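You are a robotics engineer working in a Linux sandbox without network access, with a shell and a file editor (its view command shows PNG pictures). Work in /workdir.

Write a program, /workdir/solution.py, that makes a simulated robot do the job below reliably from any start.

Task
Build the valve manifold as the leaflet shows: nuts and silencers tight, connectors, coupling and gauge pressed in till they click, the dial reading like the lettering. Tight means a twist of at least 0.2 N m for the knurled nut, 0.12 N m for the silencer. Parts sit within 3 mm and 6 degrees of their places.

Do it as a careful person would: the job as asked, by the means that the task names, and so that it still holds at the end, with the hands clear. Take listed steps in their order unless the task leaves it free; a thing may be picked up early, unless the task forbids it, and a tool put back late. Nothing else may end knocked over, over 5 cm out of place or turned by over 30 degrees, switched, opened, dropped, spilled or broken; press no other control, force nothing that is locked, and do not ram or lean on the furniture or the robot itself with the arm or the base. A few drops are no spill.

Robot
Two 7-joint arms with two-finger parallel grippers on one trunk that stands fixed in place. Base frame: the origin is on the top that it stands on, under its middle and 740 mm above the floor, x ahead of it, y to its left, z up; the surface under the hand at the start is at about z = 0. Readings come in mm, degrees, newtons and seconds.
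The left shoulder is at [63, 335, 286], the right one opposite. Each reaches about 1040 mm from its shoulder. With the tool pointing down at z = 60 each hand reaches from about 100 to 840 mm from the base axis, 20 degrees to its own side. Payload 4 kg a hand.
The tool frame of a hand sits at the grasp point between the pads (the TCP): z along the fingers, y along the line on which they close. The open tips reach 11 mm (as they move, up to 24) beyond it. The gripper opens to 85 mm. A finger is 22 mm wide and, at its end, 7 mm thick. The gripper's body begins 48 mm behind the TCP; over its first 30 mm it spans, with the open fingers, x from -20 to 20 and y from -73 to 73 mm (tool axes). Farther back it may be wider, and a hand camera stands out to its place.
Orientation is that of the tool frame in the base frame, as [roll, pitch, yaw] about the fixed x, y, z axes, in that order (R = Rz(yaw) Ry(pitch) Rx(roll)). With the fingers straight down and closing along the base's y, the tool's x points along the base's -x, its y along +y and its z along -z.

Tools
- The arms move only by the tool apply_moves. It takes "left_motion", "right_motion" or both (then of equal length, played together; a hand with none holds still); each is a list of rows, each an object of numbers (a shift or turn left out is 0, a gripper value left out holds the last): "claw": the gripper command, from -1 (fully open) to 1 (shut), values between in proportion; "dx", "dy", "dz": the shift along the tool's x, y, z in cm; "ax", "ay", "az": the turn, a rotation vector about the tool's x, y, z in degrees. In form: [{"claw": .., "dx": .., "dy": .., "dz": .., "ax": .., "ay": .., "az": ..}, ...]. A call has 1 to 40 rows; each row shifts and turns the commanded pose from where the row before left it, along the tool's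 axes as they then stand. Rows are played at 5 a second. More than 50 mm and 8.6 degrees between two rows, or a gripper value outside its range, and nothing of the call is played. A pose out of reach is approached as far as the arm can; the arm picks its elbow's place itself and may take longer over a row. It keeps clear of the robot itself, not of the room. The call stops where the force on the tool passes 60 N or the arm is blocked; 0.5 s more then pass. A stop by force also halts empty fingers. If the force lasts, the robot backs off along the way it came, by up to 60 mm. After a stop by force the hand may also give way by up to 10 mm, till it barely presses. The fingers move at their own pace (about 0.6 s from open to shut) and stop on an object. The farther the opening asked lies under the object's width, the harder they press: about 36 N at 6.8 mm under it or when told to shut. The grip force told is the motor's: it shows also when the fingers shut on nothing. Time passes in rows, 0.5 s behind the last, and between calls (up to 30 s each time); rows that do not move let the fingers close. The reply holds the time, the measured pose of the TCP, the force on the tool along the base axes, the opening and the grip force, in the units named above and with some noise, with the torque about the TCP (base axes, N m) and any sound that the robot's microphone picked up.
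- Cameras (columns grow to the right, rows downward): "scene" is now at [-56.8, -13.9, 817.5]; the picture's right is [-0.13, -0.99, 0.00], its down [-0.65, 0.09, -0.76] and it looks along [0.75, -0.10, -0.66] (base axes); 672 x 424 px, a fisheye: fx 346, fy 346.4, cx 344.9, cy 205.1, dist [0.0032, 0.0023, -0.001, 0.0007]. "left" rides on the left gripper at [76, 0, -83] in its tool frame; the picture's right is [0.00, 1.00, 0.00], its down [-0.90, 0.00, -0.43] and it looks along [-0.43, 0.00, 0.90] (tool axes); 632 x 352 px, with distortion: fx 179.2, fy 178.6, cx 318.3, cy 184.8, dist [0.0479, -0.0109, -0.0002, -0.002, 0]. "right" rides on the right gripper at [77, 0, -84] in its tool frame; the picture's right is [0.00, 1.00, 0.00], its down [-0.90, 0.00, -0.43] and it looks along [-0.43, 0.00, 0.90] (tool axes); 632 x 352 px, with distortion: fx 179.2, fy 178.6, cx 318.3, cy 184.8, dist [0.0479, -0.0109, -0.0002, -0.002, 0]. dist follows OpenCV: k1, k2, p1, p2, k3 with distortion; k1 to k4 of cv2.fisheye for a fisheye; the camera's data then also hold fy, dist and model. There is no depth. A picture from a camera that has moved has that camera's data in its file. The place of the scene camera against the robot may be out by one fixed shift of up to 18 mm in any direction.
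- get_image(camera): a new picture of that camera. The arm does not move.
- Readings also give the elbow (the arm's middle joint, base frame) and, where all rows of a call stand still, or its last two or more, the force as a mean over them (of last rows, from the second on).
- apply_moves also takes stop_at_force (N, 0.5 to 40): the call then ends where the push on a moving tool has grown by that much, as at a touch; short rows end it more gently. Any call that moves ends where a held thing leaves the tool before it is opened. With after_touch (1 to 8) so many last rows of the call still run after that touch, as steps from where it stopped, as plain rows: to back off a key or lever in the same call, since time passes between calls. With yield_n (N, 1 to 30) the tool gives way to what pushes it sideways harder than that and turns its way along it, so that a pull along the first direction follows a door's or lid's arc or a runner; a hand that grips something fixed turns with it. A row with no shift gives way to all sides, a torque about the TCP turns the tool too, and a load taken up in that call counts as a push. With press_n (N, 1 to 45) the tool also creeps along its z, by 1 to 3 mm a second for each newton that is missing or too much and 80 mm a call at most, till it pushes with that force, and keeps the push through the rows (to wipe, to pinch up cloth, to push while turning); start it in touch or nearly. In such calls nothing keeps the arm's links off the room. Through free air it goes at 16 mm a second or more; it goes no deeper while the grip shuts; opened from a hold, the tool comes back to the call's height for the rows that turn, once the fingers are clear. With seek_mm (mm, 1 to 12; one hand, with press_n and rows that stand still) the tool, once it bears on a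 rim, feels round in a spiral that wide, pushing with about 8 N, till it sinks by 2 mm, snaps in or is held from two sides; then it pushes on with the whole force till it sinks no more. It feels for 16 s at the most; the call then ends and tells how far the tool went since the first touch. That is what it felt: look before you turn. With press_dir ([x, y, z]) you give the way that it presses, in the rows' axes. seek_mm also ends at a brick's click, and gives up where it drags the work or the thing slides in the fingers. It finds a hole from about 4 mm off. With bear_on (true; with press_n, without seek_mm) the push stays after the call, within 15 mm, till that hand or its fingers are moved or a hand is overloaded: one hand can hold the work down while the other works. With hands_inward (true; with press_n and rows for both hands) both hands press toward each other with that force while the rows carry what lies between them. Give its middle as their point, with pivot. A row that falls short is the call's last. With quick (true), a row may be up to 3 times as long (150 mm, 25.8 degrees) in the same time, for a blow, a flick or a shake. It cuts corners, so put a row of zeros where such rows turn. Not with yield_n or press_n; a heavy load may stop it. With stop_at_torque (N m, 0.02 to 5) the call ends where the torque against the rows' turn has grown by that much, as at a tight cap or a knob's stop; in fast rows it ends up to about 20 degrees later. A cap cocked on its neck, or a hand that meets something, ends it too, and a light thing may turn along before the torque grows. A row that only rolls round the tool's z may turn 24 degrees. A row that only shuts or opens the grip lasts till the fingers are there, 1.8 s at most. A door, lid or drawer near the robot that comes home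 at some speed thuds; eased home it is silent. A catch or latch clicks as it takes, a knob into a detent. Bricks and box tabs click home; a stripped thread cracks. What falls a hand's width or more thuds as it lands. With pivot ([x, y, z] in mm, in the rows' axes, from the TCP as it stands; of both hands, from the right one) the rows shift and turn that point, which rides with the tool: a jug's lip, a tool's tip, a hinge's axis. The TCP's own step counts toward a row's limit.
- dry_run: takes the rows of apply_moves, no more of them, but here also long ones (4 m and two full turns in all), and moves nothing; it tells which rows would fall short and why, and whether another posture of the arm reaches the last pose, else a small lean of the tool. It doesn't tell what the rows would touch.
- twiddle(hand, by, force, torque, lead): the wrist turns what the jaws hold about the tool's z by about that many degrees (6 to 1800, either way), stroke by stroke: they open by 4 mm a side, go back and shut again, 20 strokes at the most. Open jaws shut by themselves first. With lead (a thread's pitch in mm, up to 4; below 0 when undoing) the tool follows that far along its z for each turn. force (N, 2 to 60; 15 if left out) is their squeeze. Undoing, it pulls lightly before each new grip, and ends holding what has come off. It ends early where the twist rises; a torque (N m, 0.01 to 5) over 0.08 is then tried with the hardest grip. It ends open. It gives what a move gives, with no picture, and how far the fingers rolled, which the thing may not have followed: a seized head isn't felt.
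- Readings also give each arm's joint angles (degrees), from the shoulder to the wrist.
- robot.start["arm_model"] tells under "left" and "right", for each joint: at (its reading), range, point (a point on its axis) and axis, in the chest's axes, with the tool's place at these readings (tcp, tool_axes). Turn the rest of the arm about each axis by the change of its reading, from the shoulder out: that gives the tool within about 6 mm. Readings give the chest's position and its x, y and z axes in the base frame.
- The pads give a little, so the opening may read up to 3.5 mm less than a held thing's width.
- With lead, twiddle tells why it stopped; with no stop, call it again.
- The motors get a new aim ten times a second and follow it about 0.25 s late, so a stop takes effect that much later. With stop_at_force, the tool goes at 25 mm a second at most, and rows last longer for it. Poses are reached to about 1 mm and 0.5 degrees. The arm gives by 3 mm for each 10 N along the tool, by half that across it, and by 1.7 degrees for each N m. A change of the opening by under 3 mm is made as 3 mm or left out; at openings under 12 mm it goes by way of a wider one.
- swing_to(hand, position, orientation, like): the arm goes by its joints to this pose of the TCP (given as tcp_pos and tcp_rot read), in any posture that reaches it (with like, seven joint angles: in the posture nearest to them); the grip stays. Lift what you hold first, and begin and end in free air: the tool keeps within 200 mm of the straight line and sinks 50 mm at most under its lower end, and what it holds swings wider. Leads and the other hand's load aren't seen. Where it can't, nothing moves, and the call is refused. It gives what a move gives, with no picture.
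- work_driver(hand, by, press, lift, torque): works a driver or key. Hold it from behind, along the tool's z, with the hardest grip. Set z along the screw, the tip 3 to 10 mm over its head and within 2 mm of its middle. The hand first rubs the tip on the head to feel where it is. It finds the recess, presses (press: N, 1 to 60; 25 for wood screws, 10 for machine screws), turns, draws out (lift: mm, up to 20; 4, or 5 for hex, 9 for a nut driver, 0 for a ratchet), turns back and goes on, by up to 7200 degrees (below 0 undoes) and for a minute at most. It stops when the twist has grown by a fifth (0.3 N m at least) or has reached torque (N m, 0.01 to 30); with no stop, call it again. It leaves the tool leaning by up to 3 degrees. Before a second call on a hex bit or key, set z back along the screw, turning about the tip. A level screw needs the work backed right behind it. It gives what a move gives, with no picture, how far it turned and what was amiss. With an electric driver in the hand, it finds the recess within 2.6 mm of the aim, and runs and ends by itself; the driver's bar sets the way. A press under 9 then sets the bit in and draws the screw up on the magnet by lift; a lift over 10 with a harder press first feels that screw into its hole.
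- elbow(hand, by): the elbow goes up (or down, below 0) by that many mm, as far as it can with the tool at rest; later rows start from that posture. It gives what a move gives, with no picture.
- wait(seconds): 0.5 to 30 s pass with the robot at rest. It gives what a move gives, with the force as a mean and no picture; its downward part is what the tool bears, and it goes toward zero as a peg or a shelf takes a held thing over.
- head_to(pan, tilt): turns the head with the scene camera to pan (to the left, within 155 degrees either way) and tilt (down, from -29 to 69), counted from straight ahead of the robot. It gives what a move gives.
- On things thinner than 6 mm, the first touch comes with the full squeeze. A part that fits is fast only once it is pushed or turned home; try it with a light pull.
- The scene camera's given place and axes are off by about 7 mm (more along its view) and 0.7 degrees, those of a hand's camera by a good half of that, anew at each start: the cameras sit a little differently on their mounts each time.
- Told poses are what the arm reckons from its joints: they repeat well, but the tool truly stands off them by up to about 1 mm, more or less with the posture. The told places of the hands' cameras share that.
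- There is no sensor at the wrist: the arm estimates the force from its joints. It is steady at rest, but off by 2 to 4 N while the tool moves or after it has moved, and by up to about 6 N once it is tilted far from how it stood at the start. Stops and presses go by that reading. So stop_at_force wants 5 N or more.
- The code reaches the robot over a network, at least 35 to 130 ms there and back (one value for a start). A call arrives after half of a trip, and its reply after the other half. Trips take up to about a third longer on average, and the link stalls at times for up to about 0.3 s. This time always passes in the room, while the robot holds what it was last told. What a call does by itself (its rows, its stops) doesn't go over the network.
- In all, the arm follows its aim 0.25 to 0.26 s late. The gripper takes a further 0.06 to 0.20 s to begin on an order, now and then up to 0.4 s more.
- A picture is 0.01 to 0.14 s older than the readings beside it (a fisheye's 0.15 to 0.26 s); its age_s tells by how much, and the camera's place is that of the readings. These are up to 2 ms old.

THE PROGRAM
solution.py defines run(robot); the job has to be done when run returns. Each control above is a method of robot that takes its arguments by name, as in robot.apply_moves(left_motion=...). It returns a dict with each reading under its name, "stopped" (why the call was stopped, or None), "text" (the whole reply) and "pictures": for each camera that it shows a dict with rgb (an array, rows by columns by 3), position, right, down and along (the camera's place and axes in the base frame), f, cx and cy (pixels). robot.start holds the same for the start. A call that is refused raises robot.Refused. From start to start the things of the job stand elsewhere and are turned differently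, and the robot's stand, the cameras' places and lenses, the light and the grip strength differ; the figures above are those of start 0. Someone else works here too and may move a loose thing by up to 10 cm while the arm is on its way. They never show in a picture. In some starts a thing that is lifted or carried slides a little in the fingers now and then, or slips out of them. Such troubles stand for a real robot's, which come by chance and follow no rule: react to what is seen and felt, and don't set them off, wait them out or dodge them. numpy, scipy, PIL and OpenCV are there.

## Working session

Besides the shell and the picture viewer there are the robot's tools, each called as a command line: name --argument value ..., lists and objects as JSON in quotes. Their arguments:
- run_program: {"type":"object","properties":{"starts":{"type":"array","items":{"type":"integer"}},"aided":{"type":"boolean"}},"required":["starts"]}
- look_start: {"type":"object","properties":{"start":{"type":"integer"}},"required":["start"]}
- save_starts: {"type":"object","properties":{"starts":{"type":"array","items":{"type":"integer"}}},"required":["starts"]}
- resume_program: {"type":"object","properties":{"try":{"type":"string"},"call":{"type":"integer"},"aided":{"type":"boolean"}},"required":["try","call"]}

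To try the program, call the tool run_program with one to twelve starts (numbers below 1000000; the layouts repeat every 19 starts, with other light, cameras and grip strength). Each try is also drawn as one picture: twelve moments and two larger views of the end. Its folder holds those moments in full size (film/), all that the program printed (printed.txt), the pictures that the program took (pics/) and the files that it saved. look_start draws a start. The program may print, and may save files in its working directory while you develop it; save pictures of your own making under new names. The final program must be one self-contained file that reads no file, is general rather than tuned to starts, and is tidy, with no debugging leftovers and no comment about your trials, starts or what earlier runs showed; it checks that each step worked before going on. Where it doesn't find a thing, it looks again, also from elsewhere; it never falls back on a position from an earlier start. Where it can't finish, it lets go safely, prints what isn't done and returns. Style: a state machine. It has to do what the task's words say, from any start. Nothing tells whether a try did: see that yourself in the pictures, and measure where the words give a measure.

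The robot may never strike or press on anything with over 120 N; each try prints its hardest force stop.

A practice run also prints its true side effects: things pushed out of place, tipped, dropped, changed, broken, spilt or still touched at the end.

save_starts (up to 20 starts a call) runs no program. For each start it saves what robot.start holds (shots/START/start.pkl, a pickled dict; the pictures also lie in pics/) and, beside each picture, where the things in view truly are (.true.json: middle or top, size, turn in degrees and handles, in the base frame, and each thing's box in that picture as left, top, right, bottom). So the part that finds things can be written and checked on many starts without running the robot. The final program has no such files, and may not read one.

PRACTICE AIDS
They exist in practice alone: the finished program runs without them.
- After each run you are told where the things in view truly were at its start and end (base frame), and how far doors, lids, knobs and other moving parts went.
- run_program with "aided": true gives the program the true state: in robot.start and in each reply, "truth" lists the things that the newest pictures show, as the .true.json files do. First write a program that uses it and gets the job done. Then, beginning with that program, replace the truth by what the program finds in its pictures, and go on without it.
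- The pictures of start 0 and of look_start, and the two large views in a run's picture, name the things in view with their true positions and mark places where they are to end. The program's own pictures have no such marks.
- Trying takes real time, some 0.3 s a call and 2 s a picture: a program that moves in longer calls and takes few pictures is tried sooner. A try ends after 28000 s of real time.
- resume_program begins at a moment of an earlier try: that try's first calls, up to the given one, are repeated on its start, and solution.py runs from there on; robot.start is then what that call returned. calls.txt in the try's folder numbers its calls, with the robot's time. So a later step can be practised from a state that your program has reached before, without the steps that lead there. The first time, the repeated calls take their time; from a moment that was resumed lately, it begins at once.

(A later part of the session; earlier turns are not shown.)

```bash
cd /workdir; cat tmp/b3.py; echo ------; cat tmp/b2.py; echo ------; cat src/g_kinds.py
```

```text
exec(open('/workdir/tmp/s.py').read())
import inspect
src=open('/workdir/src/g_sight.py').read(); src=src[src.index('def pins_lead(view'):src.index('def dial_turn')]
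src=src.replace("np.clip(contrast / .09 - 1, -1, 1.5)","np.clip(np.minimum(contrast / .09 - 1, (colours[tuple(pixel)][0] - TH) / .1), -1, 1.5)")
TH=np.array([-1.15,-1.05,-.95,-.8]); exec(src)
D=pickle.load(open('/workdir/tmp/body.pkl','rb')); last=None; R=collections.defaultdict(list)
for run,i,tag,T,n in D:
    if run!=last: S=shots(run); last=run
    v=S[i]; b=bench_of(v)
    R['up' if tilt(T)<90 else 'down',tag=='approach'].append((pins_lead(v,BODY,(T,T@BODIES.decoy),b.bodies(b.parts[n]) if n is not None else b.bodies())+0*TH,run[-3:],i))
for k,v in R.items():
    print(k,len(v))
    for j,th in enumerate(TH): print('  ',th,np.percentile([x[0][j] for x in v],[10,50,90]),[(round(x[0][j]),x[1],x[2]) for x in sorted(v,key=lambda x:x[0][j])[:5]])
------
exec(open('/workdir/tmp/s.py').read())
D=pickle.load(open('/workdir/tmp/body.pkl','rb')); last=None; R=collections.defaultdict(list)
for run,i,tag,T,n in D:
    if run!=last: S=shots(run); last=run
    v=S[i]; b=bench_of(v)
    R['up' if tilt(T)<90 else 'down',tag=='approach'].append((round(pins_lead(v,BODY,(T,T@BODIES.decoy),b.bodies(b.parts[n]) if n is not None else b.bodies())),run[-3:],i))
for k,v in R.items(): print(k,len(v),np.percentile([x[0] for x in v],[10,50,90]),sorted(v)[:6])
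------


# ---------------------------------------------------------------------------
# The kinds of parts: how they lie, how they are held, where they belong
# ---------------------------------------------------------------------------

SIDES = [sign * axis for axis in np.eye(3) for sign in (1, -1)]
RIGHT, LEFT, BACK, FRONT, TOP, BOTTOM = SIDES
ROLLS = [turn(2, a) for a in range(0, 360, 15)]


def tipped(degrees):
    """The direction that is up in a round part whose axis leans by this angle."""
    return turn(0, -degrees)[:3, 2]


class Grip:
    """The pads close along an axis of the part, on faces that overlap within a box."""

    def __init__(self, axis, x, y, z, cost=0.):
        self.axis, self.cost = axis, cost
        self.low, self.high = vec(x, y, z).T
        self.width = (self.high - self.low)[axis]


class Place:
    """Where a part can stand on a fixture (or, with no base, on the table); a stud or hole guides it over the depth."""

    def __init__(self, base, local, depth=0.):
        self.base, self.local, self.depth = base, local, depth


class Thread:
    """A part touches its thread at a height over its seat; it is tightened with the torque."""

    def __init__(self, height, lead, torque):
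        self.height, self.lead, self.torque = height, lead, torque


class Kind:
    """rests are the directions that are up when the part lies still.

    twins are turns that leave it the same; decoy is one that leaves it the same but for its pins.
    """

    def __init__(self, name, shape, grips, rests, pockets, seats, twins=(HERE,), thread=None, clicks=False, decoy=None):
        self.name, self.shape, self.grips, self.rests, self.decoy = name, shape, grips, rests, decoy
        self.pockets, self.seats, self.twins, self.thread, self.clicks = pockets, seats, twins, thread, clicks
        self.is_round = len(twins) >= len(ROLLS)

    def telling(self):
        """The colours of the small features, which tell one way of lying from another."""
        _, _, areas, colours = self.shape.skin
        return [c for c in ('brass', 'blue') if 0 < areas[colours == c].sum() < .15 * areas.sum()]

    def lying(self, up, yaw=0., level=0.):
        """The pose in which the part touches a level with this direction up and its middle over the origin."""
        T = turn(2, yaw) @ pose(R=aligning(up, UP))
        x, y, _ = carry(T, self.shape.middle)
        return moved(T, (-x, -y, level - carry(T, self.shape.corners)[:, 2].min()))

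    def rests_at(self, T):
        if self.is_round:
            return any(abs(tilt(T) - angle_between(up, UP)) < 1 for up in self.rests)
        return any(angle_between(T[2, :3], up) < 1 for up in self.rests)

    def ways_to_lie(self, step, level=0.):
        """Poses for every rest, and for ways to lean, at yaws this step apart."""
        others = [tipped(a) for a in (0, 25, 50, 130, 155, 180)] if self.is_round else SIDES
        ups = self.rests + [up for up in others if all(angle_between(up, rest) > 5 for rest in self.rests)]
        return [[self.lying(up, yaw, level) for yaw in range(0, 360, 360 if self.is_round and abs(up[2]) > .99 else step)]
                for up in ups]


def places(base, xs, y, z, depth=0.):
    return [Place(base, shift(x, y, z), depth) for x in xs]


def on_studs(z):
    return places(PLATE, STUDS, 22, z, STUD_TOP - z)


def either_way_up(twins, height):
    return twins + [shift(z=height) @ FLIPPED @ twin for twin in twins]


SILENCERS = Kind('silencer', SILENCER,
                 [Grip(0, (-11.4, 11.4), (-1, 1), (0, 10.7)), Grip(2, (-4, 4), (-4, 4), (-8, 35.6), 30)],
                 [tipped(102)], places(FITTING_TRAY, COLUMNS[:2], 33.5, TRAY_TOP, 8),
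                 places(PLATE, (-110.7, 110.7), 30, PLATE_TOP, 8), ROLLS, Thread(6, 1.4, .2))
SEALS = Kind('seal plate', SEAL,
             [Grip(0, (-16, 16), (-18, 18), (0, 4)), Grip(1, (-13, 13), (-21, 21), (0, 4))],
             [TOP, BOTTOM], places(VALVE_TRAY, COLUMNS, -98.7, 29), on_studs(PLATE_TOP), either_way_up([HERE], 4))
BODIES = Kind('valve body', BODY,
              [Grip(0, (-16, 16), (-21, 21), (0, 22)), Grip(1, (-4, 4), (-31, 21), (7, 15), 20),
               Grip(2, (-16, 16), (-21, 9), (0, 22))],
              [TOP, RIGHT, LEFT, FRONT], places(VALVE_TRAY, COLUMNS, -18.5, TRAY_TOP), on_studs(32),
              decoy=shift(z=22) @ FLIPPED)
COILS = Kind('coil', COIL,
             [Grip(0, (-15, 15), (-16, 18), (0, 31.6)), Grip(1, (-13, 13), (-50, 20), (0, 12), 20),
              Grip(2, (-15, 15), (-18, 20), (0, 31.6))],
             [TOP, RIGHT, LEFT, FRONT], places(VALVE_TRAY, COLUMNS, 89.4, TRAY_TOP), on_studs(54))
NUTS = Kind('knurled nut', NUT, [Grip(0, (-12.5, 12.5), (-1, 1), (0, 13)), Grip(2, (-9, 9), (-9, 9), (0, 13))],
            [TOP, tipped(90)], places(FITTING_TRAY, COLUMNS, -103.3, TRAY_TOP), on_studs(85.6),
            either_way_up(ROLLS, 13), Thread(6.3, 1., .3))
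CONNECTORS = Kind('connector', CONNECTOR,
                  [Grip(0, (-12, 12), (-11, 11), (1, 25)), Grip(1, (-5, 5), (-25.6, 12), (9, 19), 10),
                   Grip(2, (-7, 7), (-2, 2), (-9, 27), 40)],
                  [RIGHT, LEFT, FRONT], places(FITTING_TRAY, COLUMNS, -30.3, TRAY_TOP, 9),
                  places(PLATE, STUDS, -14, 66, 9), clicks=True, decoy=shift(z=26) @ FLIPPED)
GAUGES = Kind('gauge', GAUGE, [Grip(0, (-20, 20), (-1, 1), (7, 24)), Grip(2, (-3, 3), (-3, 3), (-14, 25.5), 30)],
              [tipped(90), BOTTOM], places(FITTING_TRAY, [0], 97.5, TRAY_TOP, 14),
              places(PLATE, [-105], -30, PLATE_TOP, 14), ROLLS, clicks=True)
COUPLINGS = Kind('coupling', COUPLING,
                 [Grip(0, (-9.4, 9.4), (-1, 1), (0, 20)), Grip(2, (-4, 4), (-4, 4), (-13, 24), 30)],
                 [tipped(90), BOTTOM], places(FITTING_TRAY, COLUMNS[2:], 33.5, TRAY_TOP, 13),
                 places(PLATE, [105], -30, PLATE_TOP, 13), ROLLS, clicks=True)
KINDS = (SILENCERS, SEALS, BODIES, COILS, NUTS, CONNECTORS, GAUGES, COUPLINGS)
```

```bash
cd /workdir; cat src/l_job.py
```

```text
# ---------------------------------------------------------------------------
# The job: a state machine in which every state returns the next one
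# ---------------------------------------------------------------------------

CLEAR_POSES = {'left': moved(down(20), (130, 540, 360)), 'right': moved(down(180), (270, -260, 360))}
EFFORT_PER_SEAT = 20


def roll_rows(degrees):
    count = math.ceil(abs(degrees) / STROKE_STEP)
    return [{'az': degrees / count} for _ in range(count)]


class Job:
    def __init__(self, robot):
        self.rig, self.bench = Rig(robot), Bench()
        self.pilot = Pilot(self.rig, self.bench)
        self.scout = Scout(self.pilot)
        self.effort, self.attempts, self.views = collections.Counter(), 0, []
        self.kind = self.part = self.move = self.landing = None
        self.is_surveyed = self.is_checked = False

    def run(self):
        state = self.survey
        while state:
            try:
                state = state()
            except Exception as trouble:
                print(f'Setback in {state.__name__}: {trouble}')
                self.effort[self.kind] += 1
                state = None if state == self.finish else self.recover
        for kind in KINDS:
            if self.bench.open_seats(kind):
                print(f'Not done: {len(self.bench.open_seats(kind))} x {kind.name}')

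    @property
    def arm(self):
        return self.pilot.arm

    def excess(self):
        """How far the effort spent on the present step has passed what it may take."""
        return self.effort[self.kind] - (EFFORT_PER_SEAT * len(self.kind.seats) if self.kind else 3)

    # Getting to know the bench

    def survey(self):
        """Takes the arms out of the picture and finds the fixtures with the head's camera."""
        rig, bench = self.rig, self.bench
        for arm, T in CLEAR_POSES.items():
            rig.move(arm, moved(rig.aims[arm], (370 - rig.aims[arm][2, 3]) * UP))
            rig.swing(arm, T, joints_for(arm, T))
        bench.places = {}
        bench.parts = [Part(kind, place, place.local) for kind in (SEALS, BODIES, COILS, NUTS) for place in kind.pockets]
        bench.seek_wall(self.scout.overview((LEAFLET, VALVE_TRAY, PLATE, FITTING_TRAY), 7. * self.effort[None]))
        return self.inspect

    def inspect(self):
        """Takes a closer look at the fixtures and finds the fittings."""
        bench, pilot = self.bench, self.pilot
        work = np.array([bench.places[fixture][:3, 3] for fixture in (PLATE, FITTING_TRAY)])
        views = self.scout.use(min(ARMS, key=lambda arm: np.linalg.norm(work - SHOULDERS[arm], axis=1).max()))
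        self.scout.find_again(FITTING_TRAY)
        for corner in ((-70, -110, 0), (-70, 110, 0), (70, 110, 0), (70, -110, 0)):
            views += filter(None, [pilot.look_at(carry(bench.places[FITTING_TRAY], corner), 300)])
        either_way = [bench.places[FITTING_TRAY] @ turn(2, yaw) for yaw in (0, 180)]
        bench.seek_fixture(FITTING_TRAY, views[-4:], either_way, 12, 4)
        for fixture in (LEAFLET, VALVE_TRAY):
            before = bench.places[fixture]
            if bench.seek_fixture(fixture, views, [before @ turn(2, a) for a in range(-6, 7, 3)], 60, 6) < FAIR_MATCH:
                bench.places[fixture] = before
            elif fixture is LEAFLET:
                bench.places[WALL] = bench.places[LEAFLET] @ inverse(before) @ bench.places[WALL]
        bench.adjust(views)
        self.scout.take_stock(views, bench.places[FITTING_TRAY][:3, 3], 260)
        pilot.margin, self.is_surveyed = WORK_MARGIN, True
        return self.choose

    def search(self):
        return self.choose if self.scout.search(self.kind, self.bench.open_seats(self.kind)) else self.finish

    def examine(self):
        self.scout.locate(self.part)
        return self.choose

    def look_again(self):
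        """No move has been found: what is known of the plate, the parts and those in their way may be wrong."""
        self.effort[self.kind] += 5
        self.pilot.refused.clear()
        self.scout.find_again(PLATE)
        parts = [part for part in self.bench.parts if not part.is_home and (part.kind is self.kind or not part.place)]
        for part in sorted(parts, key=lambda part: part.kind is self.kind):
            self.scout.locate(part)
        return self.choose

    # Deciding

    def choose(self):
        """Picks the leaflet's next step, a part for it and a move for that part."""
        bench = self.bench
        kind = next((kind for kind in KINDS if bench.open_seats(kind)), None)
        if kind is None:
            return self.finish if self.is_checked else self.check_all
        self.kind, self.move, self.attempts = kind, None, 0
        self.effort[kind] += 1
        if self.excess() > 0:
            return self.finish
        parts = [part for part in bench.parts if part.kind is kind and not part.is_home]
        if kind in bench.missing() and (bench.last_seen is not None or not parts):
            return self.search
        for part in [part for part in parts if not part.is_examined][:1]:
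            self.part = part
            return self.examine
        seats, stages = bench.open_seats(kind), STAGES
        for part in [part for part in parts if part.place in seats][:1]:
            parts, seats = [part], [part.place]
            stages = [Planner.in_place] if kind.thread or kind.clicks else STAGES
        planners = {part: Planner(bench, self.pilot.spaces(part), kind, seats) for part in parts}
        for stage in itertools.takewhile(lambda _: not self.move, stages):
            for part, planner in planners.items():
                source = part.place or Place(None, part.local), bench.pose(part)
                move = planner.best(stage, [source], self.move.cost if self.move else np.inf)
                if move:
                    self.part, self.move = part, move
        if not self.move:
            return self.search if kind in bench.missing() else self.look_again
        take = self.move.take
        bench.correct(self.part, moved(take.pose, (bench.pose(self.part) - take.pose)[2, 3] * UP)
                      if take is self.move.put else take.pose)
        self.head_for(self.move.put)
        return self.approach

    def head_for(self, put):
        self.move.put, self.landing = put, inverse(self.bench.pose(put.place)) @ put.pose

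    def goal(self):
        """The tool's pose with the held part where it is to be let go."""
        return self.bench.pose(self.move.put.place) @ self.landing @ self.pilot.hold.tool

    def height(self):
        return (self.pilot.tool - self.goal())[2, 3]

    # Taking a part

    def approach(self):
        """Brings the open hand over the part, and makes sure of where that lies."""
        pilot, part, take = self.pilot, self.part, self.move.take
        self.scout.use(self.move.arm)
        self.rig.grip(self.arm, take.opening)
        pilot.go(take.empty.top, take.empty.joints)
        self.views = []
        if self.sight_part():
            pilot.way_out = [take.empty.top]
            pilot.straight(self.bench.pose(part) @ inverse(take.pose) @ take.empty.bend)
            if self.sight_part():
                return self.grasp if take.opening else self.drag
            pilot.withdraw()
        return self.choose

    def sight_part(self):
        """Fits the part and its fixture anew; tells whether the planned grasp still suits."""
        bench, part, kind, take = self.bench, self.part, self.kind, self.move.take
        self.views.append(self.pilot.look())
        if part.base and not self.scout.track(part.base, self.views):
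            self.pilot.withdraw()
            self.scout.find_again(part.base)
            return False
        T = bench.pose(part)
        spot = self.scout.spot(kind, T, self.views, part)
        if spot.views:
            sighting = spot.judge(T, on_level(2.5, 4) if part.place or kind.rests_at(T) else anyhow(1.2, 2))
            if not part.place and (sighting.match < .6 or gap(sighting.pose, T)[0] > 2.5):
                sighting = spot.identify(sighting)
            if not sighting.is_sure:
                part.is_examined = False
                return False
            T = self.scout.right_way_up(part, sighting.pose, self.views[-1])
            if kind is GAUGES and self.move.put.place in kind.seats and take is not self.move.put:
                T = T @ turn(2, dial_turn(spot.views, [T] * len(spot.views)) or 0.)
            bench.correct(part, T)
        return np.linalg.norm((T - take.pose)[:2, 3]) < 3 and gap(T, take.pose)[1] < 6

    def grasp(self):
        pilot, part, take = self.pilot, self.part, self.move.take
        aim, direction = self.bench.pose(part) @ take.hold.tool, take.empty.direction
        goal = pilot.true_to(aim)
        pilot.straight(moved(goal, 40 * direction))
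        pilot.way_out.insert(0, moved(goal, 45 * direction))
        short = pilot.feel(goal)
        if short > 3.5 and not self.rig.readings['stopped']:
            pilot.refused.append((self.arm, take.tool))
            raise Setback(f'the arm does not get to the {self.kind.name}')
        if short < 3.5 and self.rig.readings['stopped']:
            pilot.straight(moved(pilot.tool, 2 * direction), settle=True)
        if short > 3.5 or abs(self.rig.grip(self.arm, 0) - take.hold.width) > 3:
            self.rig.grip(self.arm, take.opening)
            self.distrust(take.hold, 12)
            part.is_examined = False
            raise Setback(f'the fingers have missed the {self.kind.name}')
        x, _, z = offset(aim, pilot.tool)[:3]
        pilot.hold, self.rig.sounds = take.hold.at(take.hold.tool @ shift(x, 0, z)), ''
        self.bench.parts.remove(part)
        if take is self.move.put:
            return self.tighten if self.kind.thread else self.press
        return self.lift

    def distrust(self, failed, cost):
        for hold in holds_of(self.kind):
            hold.cost += cost * (hold.width == failed.width and abs(hold.lean - failed.lean) < 8)

    def lift(self):
        pilot, take = self.pilot, self.move.take
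        pilot.way_out = [moved(pilot.tool, (take.loaded.bend - take.tool)[:3, 3]), take.loaded.top]
        pilot.straight(pilot.way_out[0], 5., stop_at_force=20)
        pilot.withdraw()
        return self.carry

    def drag(self):
        pilot, part, take, put = self.pilot, self.part, self.move.take, self.move.put
        pilot.way_out.insert(0, pilot.tool)
        pilot.feel(moved(self.bench.pose(part) @ take.hold.tool, -4 * take.empty.direction), 5.)
        self.rig.aims[self.arm] = pilot.tool
        pilot.press(self.rig.rows_to(self.arm, moved(pilot.tool, (put.tool - take.tool)[:3, 3]), 3.), 7.)
        pilot.way_out = [put.empty.bend, put.empty.top]
        self.bench.correct(part, blend(take.pose, put.pose, .7))
        part.is_examined = False
        pilot.withdraw()
        return self.choose

    # Putting it down

    def carry(self):
        put = self.move.put
        self.pilot.go(put.loaded.top, put.loaded.joints)
        self.views = []
        return self.insert if self.sight_goal() else self.rethink

    def sight_goal(self):
        """Fits the held part and the fixture anew; tells whether the planned stance still suits."""
        pilot, put = self.pilot, self.move.put
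        self.views.append(pilot.look())
        held = self.scout.measure_hold(self.views[-1], self.move.take.tool)
        if self.has_slipped():
            raise Setback(f'the {self.kind.name} has slipped out')
        if held is None:
            return False
        tool = self.views[-1].tools[self.arm]
        held = inverse(tool) @ self.scout.right_way_up(self.part, tool @ held, self.views[-1])
        if self.kind is GAUGES and put.place in GAUGES.seats:
            skew = dial_turn(self.views, [view.tools[self.arm] @ held for view in self.views])
            if skew is None:
                return False
            held = held @ turn(2, skew)
        pilot.hold = pilot.hold.at(inverse(held))
        if put.place.base and not self.scout.track(put.place.base, self.views):
            pilot.withdraw()
            self.scout.find_again(put.place.base)
            return False
        distance, angle = gap(self.goal(), put.tool)
        return distance < 3.5 and angle < 5

    def has_slipped(self):
        return self.rig.width(self.arm) < self.pilot.hold.width / 2

    def rethink(self):
        """Finds a stance for the part as it is held now; after some attempts, no longer at a seat."""
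        self.attempts += 1
        self.effort[self.kind] += .5
        seats = [seat for seat in self.kind.seats if self.bench.is_free(seat)]
        seats *= self.move.put.place in self.kind.seats and self.attempts < 5
        planner = Planner(self.bench, {self.arm: self.pilot.space(self.arm)}, self.kind, seats)
        put = planner.place_for(self.arm, self.pilot.hold, self.attempts < 7)
        if put is None or self.attempts > 9:
            return self.let_go
        self.head_for(put)
        return self.carry

    def insert(self):
        """Lines the part up over its place and lowers it until it touches."""
        pilot, put, kind = self.pilot, self.move.put, self.kind
        direction, on_seat = put.loaded.direction, put.place in kind.seats
        over = (put.place.depth + 7 if put.place.depth else 30) * direction
        pilot.way_out = [put.loaded.top]
        pilot.straight(moved(self.goal(), over), 10.)
        if not self.sight_goal():
            pilot.withdraw()
            return self.rethink
        goal = pilot.true_to(self.goal())
        pilot.straight(moved(goal, over - 2 * direction))
        pilot.way_out.insert(0, moved(goal, over))
        pilot.feel(moved(goal, -2 * direction))
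        if self.has_slipped():
            raise Setback(f'the {kind.name} has slipped out')
        if on_seat and kind.clicks:
            return self.press
        highest = 2.5 + (kind.thread.height if on_seat and kind.thread else 0.)
        if put.place.depth and self.height() > highest:
            pilot.press([STILL] * 3, 10., seek_mm=4)
            if self.height() > highest:
                return self.back_off
        self.part.is_examined = self.height() < highest + 3
        is_straight = put.hold.is_straight and pilot.hold.is_straight
        return self.tighten if on_seat and kind.thread and is_straight else self.release

    def back_off(self):
        """The part hasn't gone in; if it won't come out either, it stays."""
        self.attempts += 1
        self.rig.move(self.arm, moved(self.pilot.tool, 1.5 * UP), settle=True)
        if not self.rig.move(self.arm, moved(self.pilot.tool, (self.move.put.place.depth + 7) * UP), 3., stop_at_force=12):
            self.pilot.feel(self.goal())
            self.part.is_fast = self.kind.clicks
            return self.release
        self.pilot.way_out = [self.move.put.loaded.top]
        self.pilot.withdraw()
        return self.rethink

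    def press(self):
        """Feels for the hole if need be, and presses the part in until it clicks."""
        if self.height() > 3.5:
            self.pilot.press([STILL] * 3, 28., seek_mm=4)
        for force in (30., 40.):
            if not self.has_clicked() and self.height() < 4:
                self.pilot.press([STILL] * 5, force)
        self.part.is_fast = self.has_clicked()
        return self.release if self.part.is_fast else self.back_off

    def has_clicked(self):
        return any(word in self.rig.sounds for word in ('snap', 'click'))

    def tighten(self):
        """Runs the part down in long strokes, then turns it until the twist has risen to the torque."""
        rig, arm, thread, part = self.rig, self.arm, self.kind.thread, self.part
        (low, high), width, start = self.move.put.arc, self.pilot.hold.width, rig.aims[self.arm]
        height, full = self.height(), 360 * thread.height / thread.lead
        part.turned = max(part.turned, full - 360 * (height + .7) / thread.lead)
        roll, turned, part.is_fast = 0., 0., False
        while not part.is_fast and turned < full + 720:
            if part.turned < full - 400:
                by = min(high - roll, full - 380 - part.turned)
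                reply = rig.play(arm, [{'claw': claw(width - 3)}] + roll_rows(by) + [STILL])
                rig.aims[arm] = rig.aims[arm] @ turn(2, by)
                if reply['stopped'] or abs(rig.width(arm) - width) > 3.5:
                    break
                rig.grip(arm, width + 8)
            else:
                by = min(high - roll, 90.)
                reply = rig.call('twiddle', hand=arm, by=by, force=15, lead=thread.lead, torque=thread.torque)
                rig.aims[arm], part.is_fast = self.pilot.tool, 'rose to the torque' in (reply['stopped'] or '')
                if reply['stopped']:
                    break
            turned, part.turned = turned + by, part.turned + by
            lower = start @ shift(z=min(thread.lead * turned / 360, max(height - .5, 0.))) @ turn(2, roll + by)
            rig.play(arm, rig.rows_to(arm, lower, 5.) + roll_rows(low - roll - by))
            rig.aims[arm], roll = lower @ turn(2, low - roll - by), low
        return self.release

    def release(self):
        pilot, part, put = self.pilot, self.part, self.move.put
        self.rig.grip(self.arm, put.opening)
        self.bench.add(part, self.bench.pose(put.place) @ pose(R=self.landing[:3, :3]), put.place.base and put.place)
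        pilot.hold, pilot.way_out = None, [put.empty.top]
        pilot.straight(moved(pilot.tool, 45 * put.empty.direction), 10.)
        self.views = [pilot.look()]
        pilot.withdraw()
        part.seatings += put.place in self.kind.seats
        return self.verify if part.place else self.choose

    def verify(self):
        """Sees whether the part stands right in its place; if in doubt, from two more sides."""
        bench, part, kind = self.bench, self.part, self.kind
        is_done = part.place in kind.seats and (part.is_fast or not (kind.thread or kind.clicks))
        for attempt in range(2):
            if attempt:
                self.views = self.pilot.look_round([carry(bench.pose(part), kind.shape.middle)] * 2, 200)
            self.scout.track(part.base, self.views)
            sighting = self.scout.standing(kind, part.place, bench.pose(part), self.views, part)
            is_right = sighting and (not is_done or (sighting.pose - bench.pose(part))[2, 3] < 2.5)
            if is_right:
                break
        if not sighting:
            bench.lose(part)
        elif is_done and (is_right or part.seatings > 2):
            if not is_right:
                print(f'In doubt: a {kind.name} does not look right after {part.seatings} attempts')
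            if kind is GAUGES:
                self.read_dial(sighting.pose)
            part.is_home = True
            self.pilot.refused.clear()
        else:
            bench.correct(part, sighting.pose)
        return self.choose

    def read_dial(self, T):
        """A gauge that has clicked in can't be turned any more; a crooked dial can only be reported."""
        upright = pose(T[:3, 3], self.bench.pose(self.part.place)[:3, :3])
        skew = dial_turn(self.views, [upright] * len(self.views))
        if skew is not None and abs(skew) > 6:
            print(f'Not done: the dial is turned by {skew:.0f} degrees')

    # Troubles, and the end

    def recover(self):
        """Gets the hand into free air again."""
        pilot = self.pilot
        self.rig.aims[self.arm] = pilot.tool
        if pilot.hold and self.has_slipped():
            pilot.hold, self.bench.last_seen = None, pilot.tool[:3, 3]
            self.distrust(self.move.take.hold, 3)
        if self.excess() > 6:
            return self.finish
        pilot.withdraw()
        if not self.is_surveyed:
            return self.survey if self.excess() <= 0 else self.finish
        return self.rethink if pilot.hold else self.choose

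    def let_go(self):
        """Lowers a part for which there is no stance onto the table, as it is held."""
        pilot = self.pilot
        planner = Planner(self.bench, {self.arm: pilot.space(self.arm)}, self.kind, [])
        for spot, roll in itertools.product(planner.open_spots(self.arm), ROLLS):
            over = pose(spot + pilot.tool[2, 3] * UP, (roll @ pilot.tool)[:3, :3])
            joints = pilot.space(self.arm).postures([over, moved(over, (45 - over[2, 3]) * UP)], 0.)
            if joints:
                pilot.go(over, joints[0])
                break
        pilot.way_out = [pilot.tool]
        pilot.feel(moved(pilot.tool, -pilot.tool[2, 3] * UP))
        self.rig.grip(self.arm, pilot.hold.width + 14)
        pilot.hold, self.bench.last_seen = None, pilot.tool[:3, 3]
        pilot.withdraw()
        return self.choose

    def check_all(self):
        """A last look at the whole manifold; a part that is no longer in its place is looked at closely."""
        self.is_checked = True
        bench = self.bench
        views = self.pilot.look_round([carry(bench.places[PLATE], (x, 0, 60)) for x in (-60, 60, 0)], 230)
        if views and self.scout.track(PLATE, views):
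            for part in [part for part in bench.parts if part.kind.thread or part.kind.clicks]:
                if not self.scout.standing(part.kind, part.place, bench.pose(part), views, part):
                    self.kind, self.part, self.views, part.is_home = part.kind, part, views, False
                    self.verify()
        return self.choose

    def finish(self):
        if self.pilot.hold:
            self.let_go()
        self.pilot.withdraw()
        for arm in (self.arm, other(self.arm)):
            self.pilot.park(arm)


def run(robot):
    Job(robot).run()
```

```bash
cd /workdir; cat src/k_scout.py src/h_bench.py; cat src/b_models.py
```

```text
# ---------------------------------------------------------------------------
# Keeping the bench up to date
# ---------------------------------------------------------------------------

HEAD_POSES = ((-40, 62), (5, 65), (45, 58))
HOLD_PLAY = vec(1, 0, .4)


class Scout:
    def __init__(self, pilot):
        self.pilot, self.rig, self.bench, self.calibrated = pilot, pilot.rig, pilot.bench, set()

    def overview(self, fixtures, pan=0.):
        """Finds fixtures anywhere on the table with the head's camera."""
        views, poses = [], [flat_pose(400, 100, yaw) for yaw in range(-180, 180, 6)]
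        for turned_by, tilted_by in HEAD_POSES:
            self.rig.call('head_to', pan=turned_by + pan, tilt=tilted_by)
            self.rig.call('wait', seconds=.5)
            views.append(self.rig.look('scene'))
        for fixture in fixtures:
            if self.bench.seek_fixture(fixture, views, poses, (450, 750), 10) < .3:
                raise Setback(f'the {NAMES[fixture]} is not in sight')
        return views

    def use(self, arm):
        """Makes an arm the acting one; gives the views that its camera's calibration has taken."""
        if arm != self.pilot.arm or not self.calibrated:
            self.pilot.park(other(arm))
            self.pilot.arm = arm
        return [] if arm in self.calibrated else self.calibrate()

    def look_round(self, point, distance, obliquity):
        """Two views of a point; the other arm takes them if it is nearer and the acting one can't."""
        nearest = min(ARMS, key=lambda arm: np.linalg.norm(point - SHOULDERS[arm]))
        for arm in dict.fromkeys((self.pilot.arm, nearest)):
            self.use(arm)
            self.rig.grip(arm, FULL_OPENING)
            views = self.pilot.look_round([point] * 2, distance, obliquity)
            if len(views) == 2:
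                break
        return views

    def calibrate(self):
        pilot, bench, views = self.pilot, self.bench, []
        self.rig.grip(pilot.arm, FULL_OPENING)
        for x, distance, obliquity in ((0, 300, 10), (-70, 240, 30), (70, 240, 10), (0, 240, 30),
                                       (40, 270, 20), (-40, 270, 5)):
            target = carry(bench.places[PLATE], (x, 0, PLATE_TOP))
            views += filter(None, [pilot.look_at(target, distance, views, obliquity)])
            if len(views) == 1:
                yaws = [a + b for a in (0, 180) for b in range(-9, 10, 3)]
                bench.seek_fixture(PLATE, views, [bench.places[PLATE] @ turn(2, yaw) for yaw in yaws], 110, 5)
            good = bench.calibrate(views) if len(views) >= 4 else []
            if len(good) >= 4 or len(good) == 3 and len(views) > 4:
                if self.calibrated:
                    bench.adjust(good)
                self.calibrated.add(pilot.arm)
                return good
        self.rig.mounts[pilot.arm] = HERE
        raise Setback('the pictures of the plate disagree')

    def track(self, fixture, views):
        """Fits a fixture anew; if it fits badly, it is sought all about its old place."""
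        bench, before = self.bench, self.bench.places[fixture]
        match, near = bench.refit(fixture, views), bench.places[fixture]
        if match < GOOD_MATCH or gap(before, near)[0] > 3:
            poses = [before @ turn(2, yaw) for yaw in range(-35, 36, 5)]
            bench.seek_fixture(fixture, views[-1:], poses, 120, 5)
            wide = bench.refit(fixture, views[-1:])
            if wide < match + .03:
                bench.places[fixture] = near
            match = max(match, wide)
        if match < FAIR_MATCH:
            bench.places[fixture] = before
        return match >= FAIR_MATCH

    def find_again(self, fixture):
        """Looks for a fixture from farther off, and then over the whole table."""
        for attempt in range(2):
            views = self.pilot.look_round([self.bench.places[fixture][:3, 3]], 330, 10)
            if views and self.track(fixture, views):
                return
            if not attempt:
                self.pilot.park(self.pilot.arm)
                self.overview([fixture])
        raise Setback(f'the {NAMES[fixture]} is not in sight')

    def spot(self, kind, T, views, *but):
        return Spot(kind, carry(T, kind.shape.middle), views, self.bench.bodies(*but))

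    def standing(self, kind, place, T, views, *but):
        """The best sighting of a part on a place's stud or in its hole, at any height; None if it isn't there."""
        spot = self.spot(kind, T, views, *but)
        heights = np.arange(0, min(place.depth, 16) + 1, 4) if place in kind.seats else [0]
        sightings = [spot.judge(moved(T, height * UP), (.7, .7, 1.5, 1, 1, 2)) for height in heights if spot.views]
        sightings = [(s.score - .04 * height, s) for s, height in zip(sightings, heights) if s.is_sure]
        return max(sightings, key=lambda pair: pair[0])[1] if sightings else None

    def right_way_up(self, part, T, view):
        """The pose, or its decoy once the views of the part's pins speak for that on the whole."""
        if part.kind.decoy is None:
            return T
        poses = T, T @ part.kind.decoy
        faith = part.faith + pins_lead(view, part.kind.shape, poses, self.bench.bodies(part))
        part.faith = abs(faith)
        return T if faith >= 0 else poses[1]

    def take_stock(self, views, centre, half, seats=()):
        """Adds the missing parts that the views show: in pockets, on some seats, or lying about the centre."""
        bench = self.bench
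        for kind in bench.missing():
            for place in kind.pockets + [seat for seat in seats if seat in kind.seats]:
                if kind in bench.missing() and bench.is_free(place):
                    sighting = self.standing(kind, place, bench.pose(place), views)
                    if sighting:
                        bench.add(Part(kind, place), sighting.pose, place)
        for least_match, level in itertools.product((.6, 0.), (0., (TRAY_TOP + PLATE_TOP) / 2)):
            self.find_loose(views, vec(*centre[:2], level), half, least_match)

    def find_loose(self, views, centre, half, least_match):
        bench, found = self.bench, []
        backdrops = [Backdrop(view, bench.bodies()) for view in views if bench.missing()]
        for kind in dict.fromkeys(bench.missing()):
            poses = [moved(T, centre) for poses in kind.ways_to_lie(45) for T in poses]
            for T in best_places(backdrops, kind.shape, poses, half, 4, bench.missing().count(kind) + 2):
                spot = self.spot(kind, T, views)
                found += [(spot.identify(), kind)] if spot.views else []
        taken = []
        for sighting, kind in sorted(found, key=lambda pair: -pair[0].merit - 2 * pair[0].match):
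            middle = carry(sighting.pose, kind.shape.middle)
            if (sighting.is_sure and sighting.merit > .3 and sighting.match > least_match and kind in bench.missing()
                    and all(np.linalg.norm(middle - point) > 22 for point in taken)):
                taken.append(middle)
                bench.add(Part(kind), sighting.pose)

    def locate(self, part):
        """A close look at a loose part from two sides."""
        bench, middle = self.bench, carry(self.bench.pose(part), part.kind.shape.middle)
        views = self.look_round(middle, 220, 25)
        if not views:
            raise Setback(f'there is no view of the {part.kind.name}')
        for fixture in WORK:
            if fixture.distance(carry(inverse(bench.places[fixture]), middle[None]))[0] < 60:
                self.track(fixture, views)
        bench.lose(part)
        known = len(bench.parts)
        self.take_stock(views, middle, 36, [part.place])
        for found in bench.parts[known:]:
            if found.kind is part.kind:
                found.is_examined, bench.last_seen = True, None
                for view in views:
                    bench.correct(found, self.right_way_up(found, bench.pose(found), view))

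    def search(self, kind, seats):
        """Looks where a part was last seen, at the fixtures, and then all over the table, until one is found."""
        bench, count = self.bench, self.bench.missing().count(kind)
        first = bench.places[kind.pockets[0].base][:3, 3] if bench.last_seen is None else bench.last_seen * (1, 1, 0)
        grid = [vec(x, y, 0) for x in (60, 260, 460, 660) for y in range(-700, 800, 200)]
        grid = [point for point in grid if carry(inverse(bench.places[WALL]), point)[1] < -40]
        targets = [first] + sorted([bench.places[f][:3, 3] for f in WORK] + grid,
                                   key=lambda point: np.linalg.norm(point - first))
        for target in targets:
            views = self.look_round(target, 280, 15)
            for fixture in WORK if views else []:
                if np.linalg.norm(bench.places[fixture][:3, 3] - target) < 220:
                    self.track(fixture, views)
            if views:
                self.take_stock(views, target, 170, seats)
            if bench.missing().count(kind) < count:
                bench.last_seen = None
                return True
        return False

    def measure_hold(self, view, taken_at):
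        """The held part's pose in the tool frame as a view shows it; None if it can't be made out.

        A picture tells little about shifts along the line of sight, so only a clear gain counts as a slide.
        """
        hold, arm = self.pilot.hold, self.pilot.arm
        shape, held, tool = hold.shape, inverse(hold.tool), view.tools[arm]
        across = unit(np.cross(BACK, carry(held, shape.middle) - CAMERA))
        give = HOLD_PLAY * across / (HOLD_PLAY @ across ** 2)
        pivot = shift(z=tip_reach(hold.width) - 6)
        backdrop = Backdrop(view, self.bench.bodies(), carry(tool @ held, 60 * CUBE))
        size = max(support([backdrop], shape, tool @ held)[1], 100.)

        def fitted(slide, swing, sigma):
            T = moved(pivot @ turn(1, swing) @ inverse(pivot) @ held, slide)
            fit, = refine([Fit(shape, T, sigma, arm)], [view], (), (4, 3, 2, 2, 1.5, 1.5))
            error = (carry(fit.pose, shape.middle) - carry(T, shape.middle)) * (1, 0, 1)
            doubt = .15 * slide.any() + .004 * np.linalg.norm(slide) + .025 * (error @ across) ** 2 + .1 * bool(swing)
            merit = fit.match + .25 * support([backdrop], shape, fit.in_room(view))[0] / size - doubt
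            return merit, fit.match, moved(fit.pose, (error @ across) * give - error)

        falls = [unit(-T[2, :3] * (1, 0, 1)) for T in (tool, taken_at)]
        falls = falls[:1 + (angle_between(*falls) > 20)]
        slides = [0 * UP] + [mm * fall for fall in falls for mm in (-6, -3, 2.5, 5, 8, 11, 14, 17)]
        fits = [fitted(slide, 0, (1.5, 1.2, 1.5, 1.5, 1.5, .4)) for slide in slides]
        if max(match for _, match, _ in fits) < .55:
            fits += [fitted(mm * falls[0], swing, (2, 1.2, 2, 1.5, 5, .4))
                     for mm in (0, 5, 11) for swing in (-30, -14, 14, 30)]
        merit, match, T = max(fits, key=lambda fit: fit[0])
        view.load = [(shape, tool @ T)]
        return T if merit > .3 else None


# ---------------------------------------------------------------------------
# What is known of the bench
# ---------------------------------------------------------------------------

GOOD_MATCH, FAIR_MATCH = .72, .45
NAMES = {PLATE: 'manifold plate', VALVE_TRAY: 'tray of valve parts', FITTING_TRAY: 'tray of fittings',
         LEAFLET: 'leaflet'}
APRONS = {fixture: Shape([block(x, y, (-1, 0), 'wood')], spacing=50) for fixture, x, y in (
    (PLATE, (-155, 155), (-80, 80)), (LEAFLET, (-250, 250), (-40, 0)),
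    (VALVE_TRAY, (-102, 102), (-142, 142)), (FITTING_TRAY, (-102, 102), (-142, 142)))}


class Part:
    """A part in a pocket or on a seat, with its pose on that fixture; or a loose one, with its pose in the room."""

    def __init__(self, kind, place=None, local=None):
        self.kind, self.place, self.local = kind, place, local
        self.is_examined, self.is_fast, self.is_home = place is not None, False, False
        self.turned, self.seatings, self.faith = 0., 0, 15.

    @property
    def base(self):
        return self.place and self.place.base


class Bench:
    def __init__(self):
        self.places, self.parts, self.last_seen = {}, [], None

    def pose(self, thing):
        """The pose of a part or a place in the room."""
        return thing.local if thing.base is None else self.places[thing.base] @ thing.local

    def bodies(self, *but):
        """Every known thing as (shape, pose), but for some parts, or some fixtures with what is on them."""
        parts = [p for p in self.parts if p not in but and p.base in (None, *self.places)
                 and (p.base is None or p.base not in but)]
        return ([(shape, T) for shape, T in self.places.items() if shape not in but]
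                + [(part.kind.shape, self.pose(part)) for part in parts])

    def add(self, part, T, place=None):
        part.place = place
        self.parts.append(part)
        self.correct(part, T)

    def correct(self, part, T):
        part.local = T if part.base is None else inverse(self.places[part.base]) @ T

    def lose(self, part):
        self.last_seen = carry(self.pose(part), part.kind.shape.middle)
        self.parts.remove(part)

    def missing(self):
        """A kind for each part whose place isn't known."""
        return [kind for kind in KINDS for _ in kind.seats[sum(part.kind is kind for part in self.parts):]]

    def open_seats(self, kind):
        return [seat for seat in kind.seats if not any(part.place is seat and part.is_home for part in self.parts)]

    def is_free(self, place):
        return all(part.place is not place for part in self.parts)

    def outfit(self, fixture):
        """A fixture and the parts on it, as bodies in its own frame."""
        return [(fixture, HERE)] + [(part.kind.shape, part.local) for part in self.parts if part.base is fixture]

    def refit(self, fixture, views):
        """Corrects a fixture's place by some millimetres; tells how well its edges match."""
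        fit = Fit(joined(self.outfit(fixture), 3.5), self.places[fixture], on_level(3, 1.5))
        self.places[fixture] = refine([fit], views, self.bodies(fixture), (5, 4, 3, 2, 1.5, 1.5))[0].pose
        return fit.match

    def seek_fixture(self, fixture, views, poses, half, step):
        """Finds a fixture within a half width of the poses; tells how well its edges match."""
        others, outfit = self.bodies(fixture), self.outfit(fixture)
        setting = joined(outfit + [(APRONS[fixture], HERE)], max(fixture.spacing, 7))
        backdrops = [Backdrop(view, others, table='any', telling=('red', 'blue')) for view in views]
        shape, fits = joined(outfit, max(fixture.spacing / 2, 3.5)), []
        for T in best_poses(backdrops, setting, poses, half, step)[:2] + poses * (len(poses) == 1):
            fits += refine([Fit(shape, T, on_level(20, 6))], views, others, (10, 8, 6, 4, 3, 2, 2))
        fit = max(fits, key=lambda fit: fit.match)
        if fixture is not LEAFLET and any(gap(T, poses[0])[1] > 170 for T in poses):
            turned_round, = refine([Fit(shape, fit.pose @ turn(2, 180), on_level(5, 2))], views, others, (3, 2, 2))
            fit = max(fit, turned_round, key=lambda fit: fit.match)
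        self.places[fixture] = fit.pose
        return fit.match

    def calibrate(self, views):
        """Corrects a hand camera's mount and the plate's place from pictures of the plate; gives those that agree."""
        shape, others = joined(self.outfit(PLATE), 3.5), self.bodies(PLATE)
        for half, depths in ((44, (0, -16, 16)), (8, [0])):
            start, sightings = self.places[PLATE], {}
            for view in views:
                self.seek_fixture(PLATE, [view], [start], half, 4)
                T, self.places[PLATE] = self.places[PLATE], start
                fits = [Fit(shape, moved(T, depth * unit(T[:3, 3] - view.eye)), anyhow(12, 1.5)) for depth in depths]
                fit = max((refine([fit], [view], others, (9, 7, 5, 4, 3, 2, 2, 1.5))[0] for fit in fits),
                          key=lambda fit: fit.match)
                if fit.match > GOOD_MATCH:
                    sightings[view] = fit.pose
            if len(sightings) < 2:
                return []
            fit = Fit(shape, start, on_level(10, 3))
            fit_mount(list(sightings), fit, list(sightings.values()), others)
            self.places[PLATE] = fit.pose
        return [view for view in sightings
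                if refine([Fit(shape, fit.pose, on_level(.1, .1))], [view], others, [1.5])[0].match > GOOD_MATCH]

    def adjust(self, views):
        """Corrects a hand camera's mount along with the places of all the fixtures that the pictures show well."""
        fits = {f: Fit(joined(self.outfit(f), 3.5), self.places[f], on_level(3, 1)) for f in WORK}
        fits = {f: fit for f, fit in fits.items() if refine([fit], views, self.bodies(f))[0].match > .6}
        refine(list(fits.values()), views, self.bodies(*fits), (3, 3, 2, 2, 1.5, 1.5), [views[0].camera])
        self.places.update({f: fit.pose for f, fit in fits.items()})

    def seek_wall(self, views):
        """Finds the wall where the table ends behind the leaflet."""
        backdrops = [Backdrop(view, self.bodies(WALL), table='any') for view in views]
        x, y = np.meshgrid(np.arange(-500, 1100, 10.), np.arange(150, 450, 4.))
        lines = []
        for angle in range(-12, 13):
            T = self.places[LEAFLET] @ turn(2, angle)
            points, steps = carry(T, np.stack([x, y, 0 * x], -1)), 0
            for backdrop in backdrops:
                seen = backdrop.evidence('wood', points) != 0
                wood = sample(shades(backdrop.view), backdrop.view.project(points)) @ vec(1, 0, .25)
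                steps += np.where(seen[:-4] & seen[4:], np.clip(wood[:-4] - wood[4:], -.3, .3), 0).sum(1)
            lines.append((steps.max(), angle, T @ shift(y=y[steps.argmax() + 2, 0])))
        self.places[WALL] = max(lines)[2]


# ---------------------------------------------------------------------------
# The things of the job. Every frame has z up and its front toward -y.
# ---------------------------------------------------------------------------

PLATE_TOP, TRAY_TOP, STUD_TOP, DIAL = 28., 22., 96.5, 25.5
STUDS = (-58., 0., 58.)
COLUMNS = (-60.8, 0., 60.8)
FORWARD = turn(0, 90)
FLIPPED = turn(0, 180)


def hole(x, y, z, diameter, colour='black'):
    return disc(shift(x, y, z), diameter, colour)


def rod(low, high, radius, colour, frame=None, sides=20):
    return turned([(low, radius), (high, radius)], colour, frame, sides)


PLATE = Shape([block((-130, 130), (-55, 55), (0, PLATE_TOP), 'metal', corner=1)]
              + [rod(PLATE_TOP, 86, 4.7, 'brass', shift(x, 22), 12) for x in STUDS]
              + [rod(86, STUD_TOP, 3.9, 'brass', shift(x, 22), 12) for x in STUDS]
              + [rod(PLATE_TOP, 39.5, 2.2, 'metal', shift(x, 35), 8) for x in STUDS],
              [hole(x, 30, PLATE_TOP, 14) for x in (-110.7, 110.7)] + [hole(x, 9, PLATE_TOP, 4.8) for x in STUDS]
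              + [hole(-105, -30, PLATE_TOP, 9.8), hole(105, -30, PLATE_TOP, 11.7)], spacing=3.5)
VALVE_TRAY = Shape([block((-90, 90), (-130, 130), (0, TRAY_TOP), 'tray', corner=1)], spacing=6)
FITTING_TRAY = Shape(VALVE_TRAY.solids,
                     [hole(x, 33.5, TRAY_TOP, d) for x, d in zip(COLUMNS, (12.8, 12.8, 11.2))]
                     + [hole(0, 97.5, TRAY_TOP, 9)] + [slot(shift(x, -30.3, TRAY_TOP), 17, 4.8) for x in COLUMNS],
                     spacing=6)

SEAL = Shape([block((-16, 16), (-21, 21), (0, 4), 'red', corner=3)],
             [disc(side @ shift(0, y, 2), d, 'none') for side in (shift(z=2), shift(z=2) @ FLIPPED)
              for y, d in ((0, 11.2), (-13, 6), (13, 6))], spacing=2)
BODY = Shape([block((-16, 16), (-21, 21), (0, 22), 'blue', corner=1),
              rod(22, 28.5, 2, 'metal', shift(0, 13), 8), rod(21, 31, 5, 'brass', shift(z=11.3) @ FORWARD, 12)],
             [hole(0, 0, 22, 12.4), disc(FLIPPED, 12)], spacing=2)
COIL = Shape([block((-15, 15), (-18, 20), (0, 31.6), 'black', corner=3),
              block((-15, 15), (-50, -18), (0, 12), 'black', corner=1)],
             [hole(0, 0, 31.6, 10.6), hole(-6, -36, 12, 5), hole(6, -36, 12, 5)], spacing=2)
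NUT = Shape([rod(0, 13, 12.8, 'metal')], [hole(0, 0, 13, 9.7), disc(FLIPPED, 9.6)], spacing=2)
CONNECTOR = Shape([block((-12, 12), (-12, 12), (0, 26), 'grey', corner=1.5, bevel=.8),
                   rod(12, 16, 5.5, 'black', shift(z=14) @ FORWARD, 12),
                   rod(16, 25.6, 7.4, 'black', shift(z=14) @ FORWARD, 12),
                   rod(26, 27, 3, 'brass', sides=12)]
                  + [rod(-9, 0, 2, 'brass', shift(x), 8) for x in (-6, 6)], spacing=2)
SILENCER = Shape([rod(0, 10.7, 11.3, 'brass'), turned([(10.7, 9.8), (35.6, 5.5)], 'bronze'), rod(-8, 0, 5, 'brass')],
                 spacing=2)
COUPLING = Shape([rod(0, 20, 9, 'black'), rod(20, 24, 8.4, 'blue'), rod(-13, 0, 4.6, 'metal', sides=12)],
                 [hole(0, 0, 24, 8)], spacing=2)
GAUGE = Shape([turned([(6.5, 19.3), (24, 20), (DIAL, 19.3)], 'black', sides=28), rod(0, 6.5, 7, 'brass', sides=12),
               rod(-14, 0, 4, 'brass', sides=12)], [hole(0, 0, DIAL, 36, 'white')], spacing=2)

LEANING = shift(z=4) @ turn(0, 60)
LEAFLET = Shape([block((-210, 210), (0, 300), (-3, 0), 'paper', frame=LEANING),
                 block((-210, 210), (5, 190), (0, 3), 'paper')], spacing=20)
WORK = (PLATE, VALVE_TRAY, FITTING_TRAY)
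WALL = Shape([block((-1500, 1500), (0, 200), (0, 1500), 'wall')], spacing=500)
```

```bash
cd /workdir; grep -n "FLIPPED" src/*.py | head -20; grep -n -A8 "^def turn" src/a_geometry.py; cat tmp/s.py; cat tmp/ed.py
```

```text
src/b_models.py:11:FLIPPED = turn(0, 180)
src/b_models.py:35:             [disc(side @ shift(0, y, 2), d, 'none') for side in (shift(z=2), shift(z=2) @ FLIPPED)
src/b_models.py:39:             [hole(0, 0, 22, 12.4), disc(FLIPPED, 12)], spacing=2)
src/b_models.py:43:NUT = Shape([rod(0, 13, 12.8, 'metal')], [hole(0, 0, 13, 9.7), disc(FLIPPED, 9.6)], spacing=2)
src/g_kinds.py:85:    return twins + [shift(z=height) @ FLIPPED @ twin for twin in twins]
src/g_kinds.py:99:              decoy=shift(z=22) @ FLIPPED)
src/g_kinds.py:111:                  places(PLATE, STUDS, -14, 66, 9), clicks=True, decoy=shift(z=26) @ FLIPPED)
41:def turn(axis, degrees):
42-    """Rotation about the axis 0, 1 or 2."""
43-    c, s = math.cos(math.radians(degrees)), math.sin(math.radians(degrees))
44-    i, j = (axis + 1) % 3, (axis + 2) % 3
45-    T = np.eye(4)
46-    T[i, i], T[i, j], T[j, i], T[j, j] = c, -s, s, c
47-    return T
48-
49-
--
208:def turned(profile, colour, frame=None, sides=20):
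209-    """A solid of revolution about z through (height, radius) pairs."""
210-    a = np.arange(sides) * 2 * np.pi / sides
211-    grow = 2 / (1 + math.cos(math.pi / sides))
212-    return Solid([np.c_[grow * r * np.cos(a), grow * r * np.sin(a), np.full(sides, z)] for z, r in profile],
213-                 colour, frame)
214-
215-
216-def prism(outline, x, colour, frame=None):
exec(open('/workdir/tmp/dev.py').read())
INV={v:k for k,v in NAMES.items()}; INV['wall']=WALL
def rundir(r): return glob.glob(f'/workdir/runs/{r}*')[0]
def shots(r):
    S=pickle.load(open(rundir(r)+'/shots.pkl','rb')); V=[]
    class L:
        def __len__(s): return len(S)
        def __getitem__(s,i):
            if isinstance(i,slice): return [s[k] for k in range(*i.indices(len(S)))]
            d=S[i]
            if 'v' not in d: v=mkview(d,dict(d['mounts'])); v.tag=d['tag']; v.raw=d; v.number=i; d['v']=v
            return d['v']
    return L()
def bench_of(v):
    b=Bench(); P=v.raw['bench']; b.places={INV[k]:T for k,T in P['places'].items()}
    for k,pl,local,home,*rest in P['parts']:
        kind=KINDS[k]; p=Part(kind,pl and (kind.seats if pl[0]=='seat' else kind.pockets)[pl[1]],local); p.is_home=home; b.parts.append(p)
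    return b
def share(V,mounts=None):
    m=dict(mounts or V[-1].mounts)
    for v in V: v.mounts=m
    return V
def shown(v,b=None,sc=1.5,box=None,extra=(),**k):
    b=b or bench_of(v); return overlay(v,[x for x in b.bodies() if x[0] not in (WALL,)]+list(extra),sc,box,**k)
def around(v,p,r=50):
    px=v.project(np.asarray(p)+r*CUBE*(1,1,.6)); c=v.project(np.asarray(p,float)[None])[0]; h=max(np.abs(px-c).max()*.75,20)
    a=np.clip(c-h,0,[v.columns-10,v.rows-10]).astype(int); b=np.clip(c+h,10,[v.columns,v.rows]).astype(int); return (a[0],a[1],b[0],b[1])
class FakeRig:
    def __init__(s,v): s.v=v; s.readings=v.raw; s.mounts=v.mounts
    tool=Rig.tool; joints=Rig.joints; width=Rig.width; limbs=Rig.limbs
def crew(v,b=None):
    p=Pilot(FakeRig(v),b or bench_of(v)); p.arm=v.camera; p.margin=18.; d=v.raw
    if d['hold']: p.hold=Hold(KINDS[d['kind']].shape,*d['hold'])
    return p,Scout(p)
def dst(s):
    t = s.tool
    return f"lean{angle_between(t[:3,2],-UP):.0f}{'^' if t[2,0]>0 else 'v'} sl{math.degrees(math.asin(abs(t[2,1]))):.0f} op{s.opening-s.hold.width:.0f} arc{s.arc} at{s.pose[:3,3].round()}"
def sub(p,old,new):
    p='/workdir/src/'+p; s=open(p).read(); assert s.count(old)==1,(p,old,s.count(old)); open(p,'w').write(s.replace(old,new))
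def between(p,a,b,new):
    p='/workdir/src/'+p; s=open(p).read(); i=s.index(a); j=s.index(b,i) if b else len(s); open(p,'w').write(s[:i]+new+s[j:])
```

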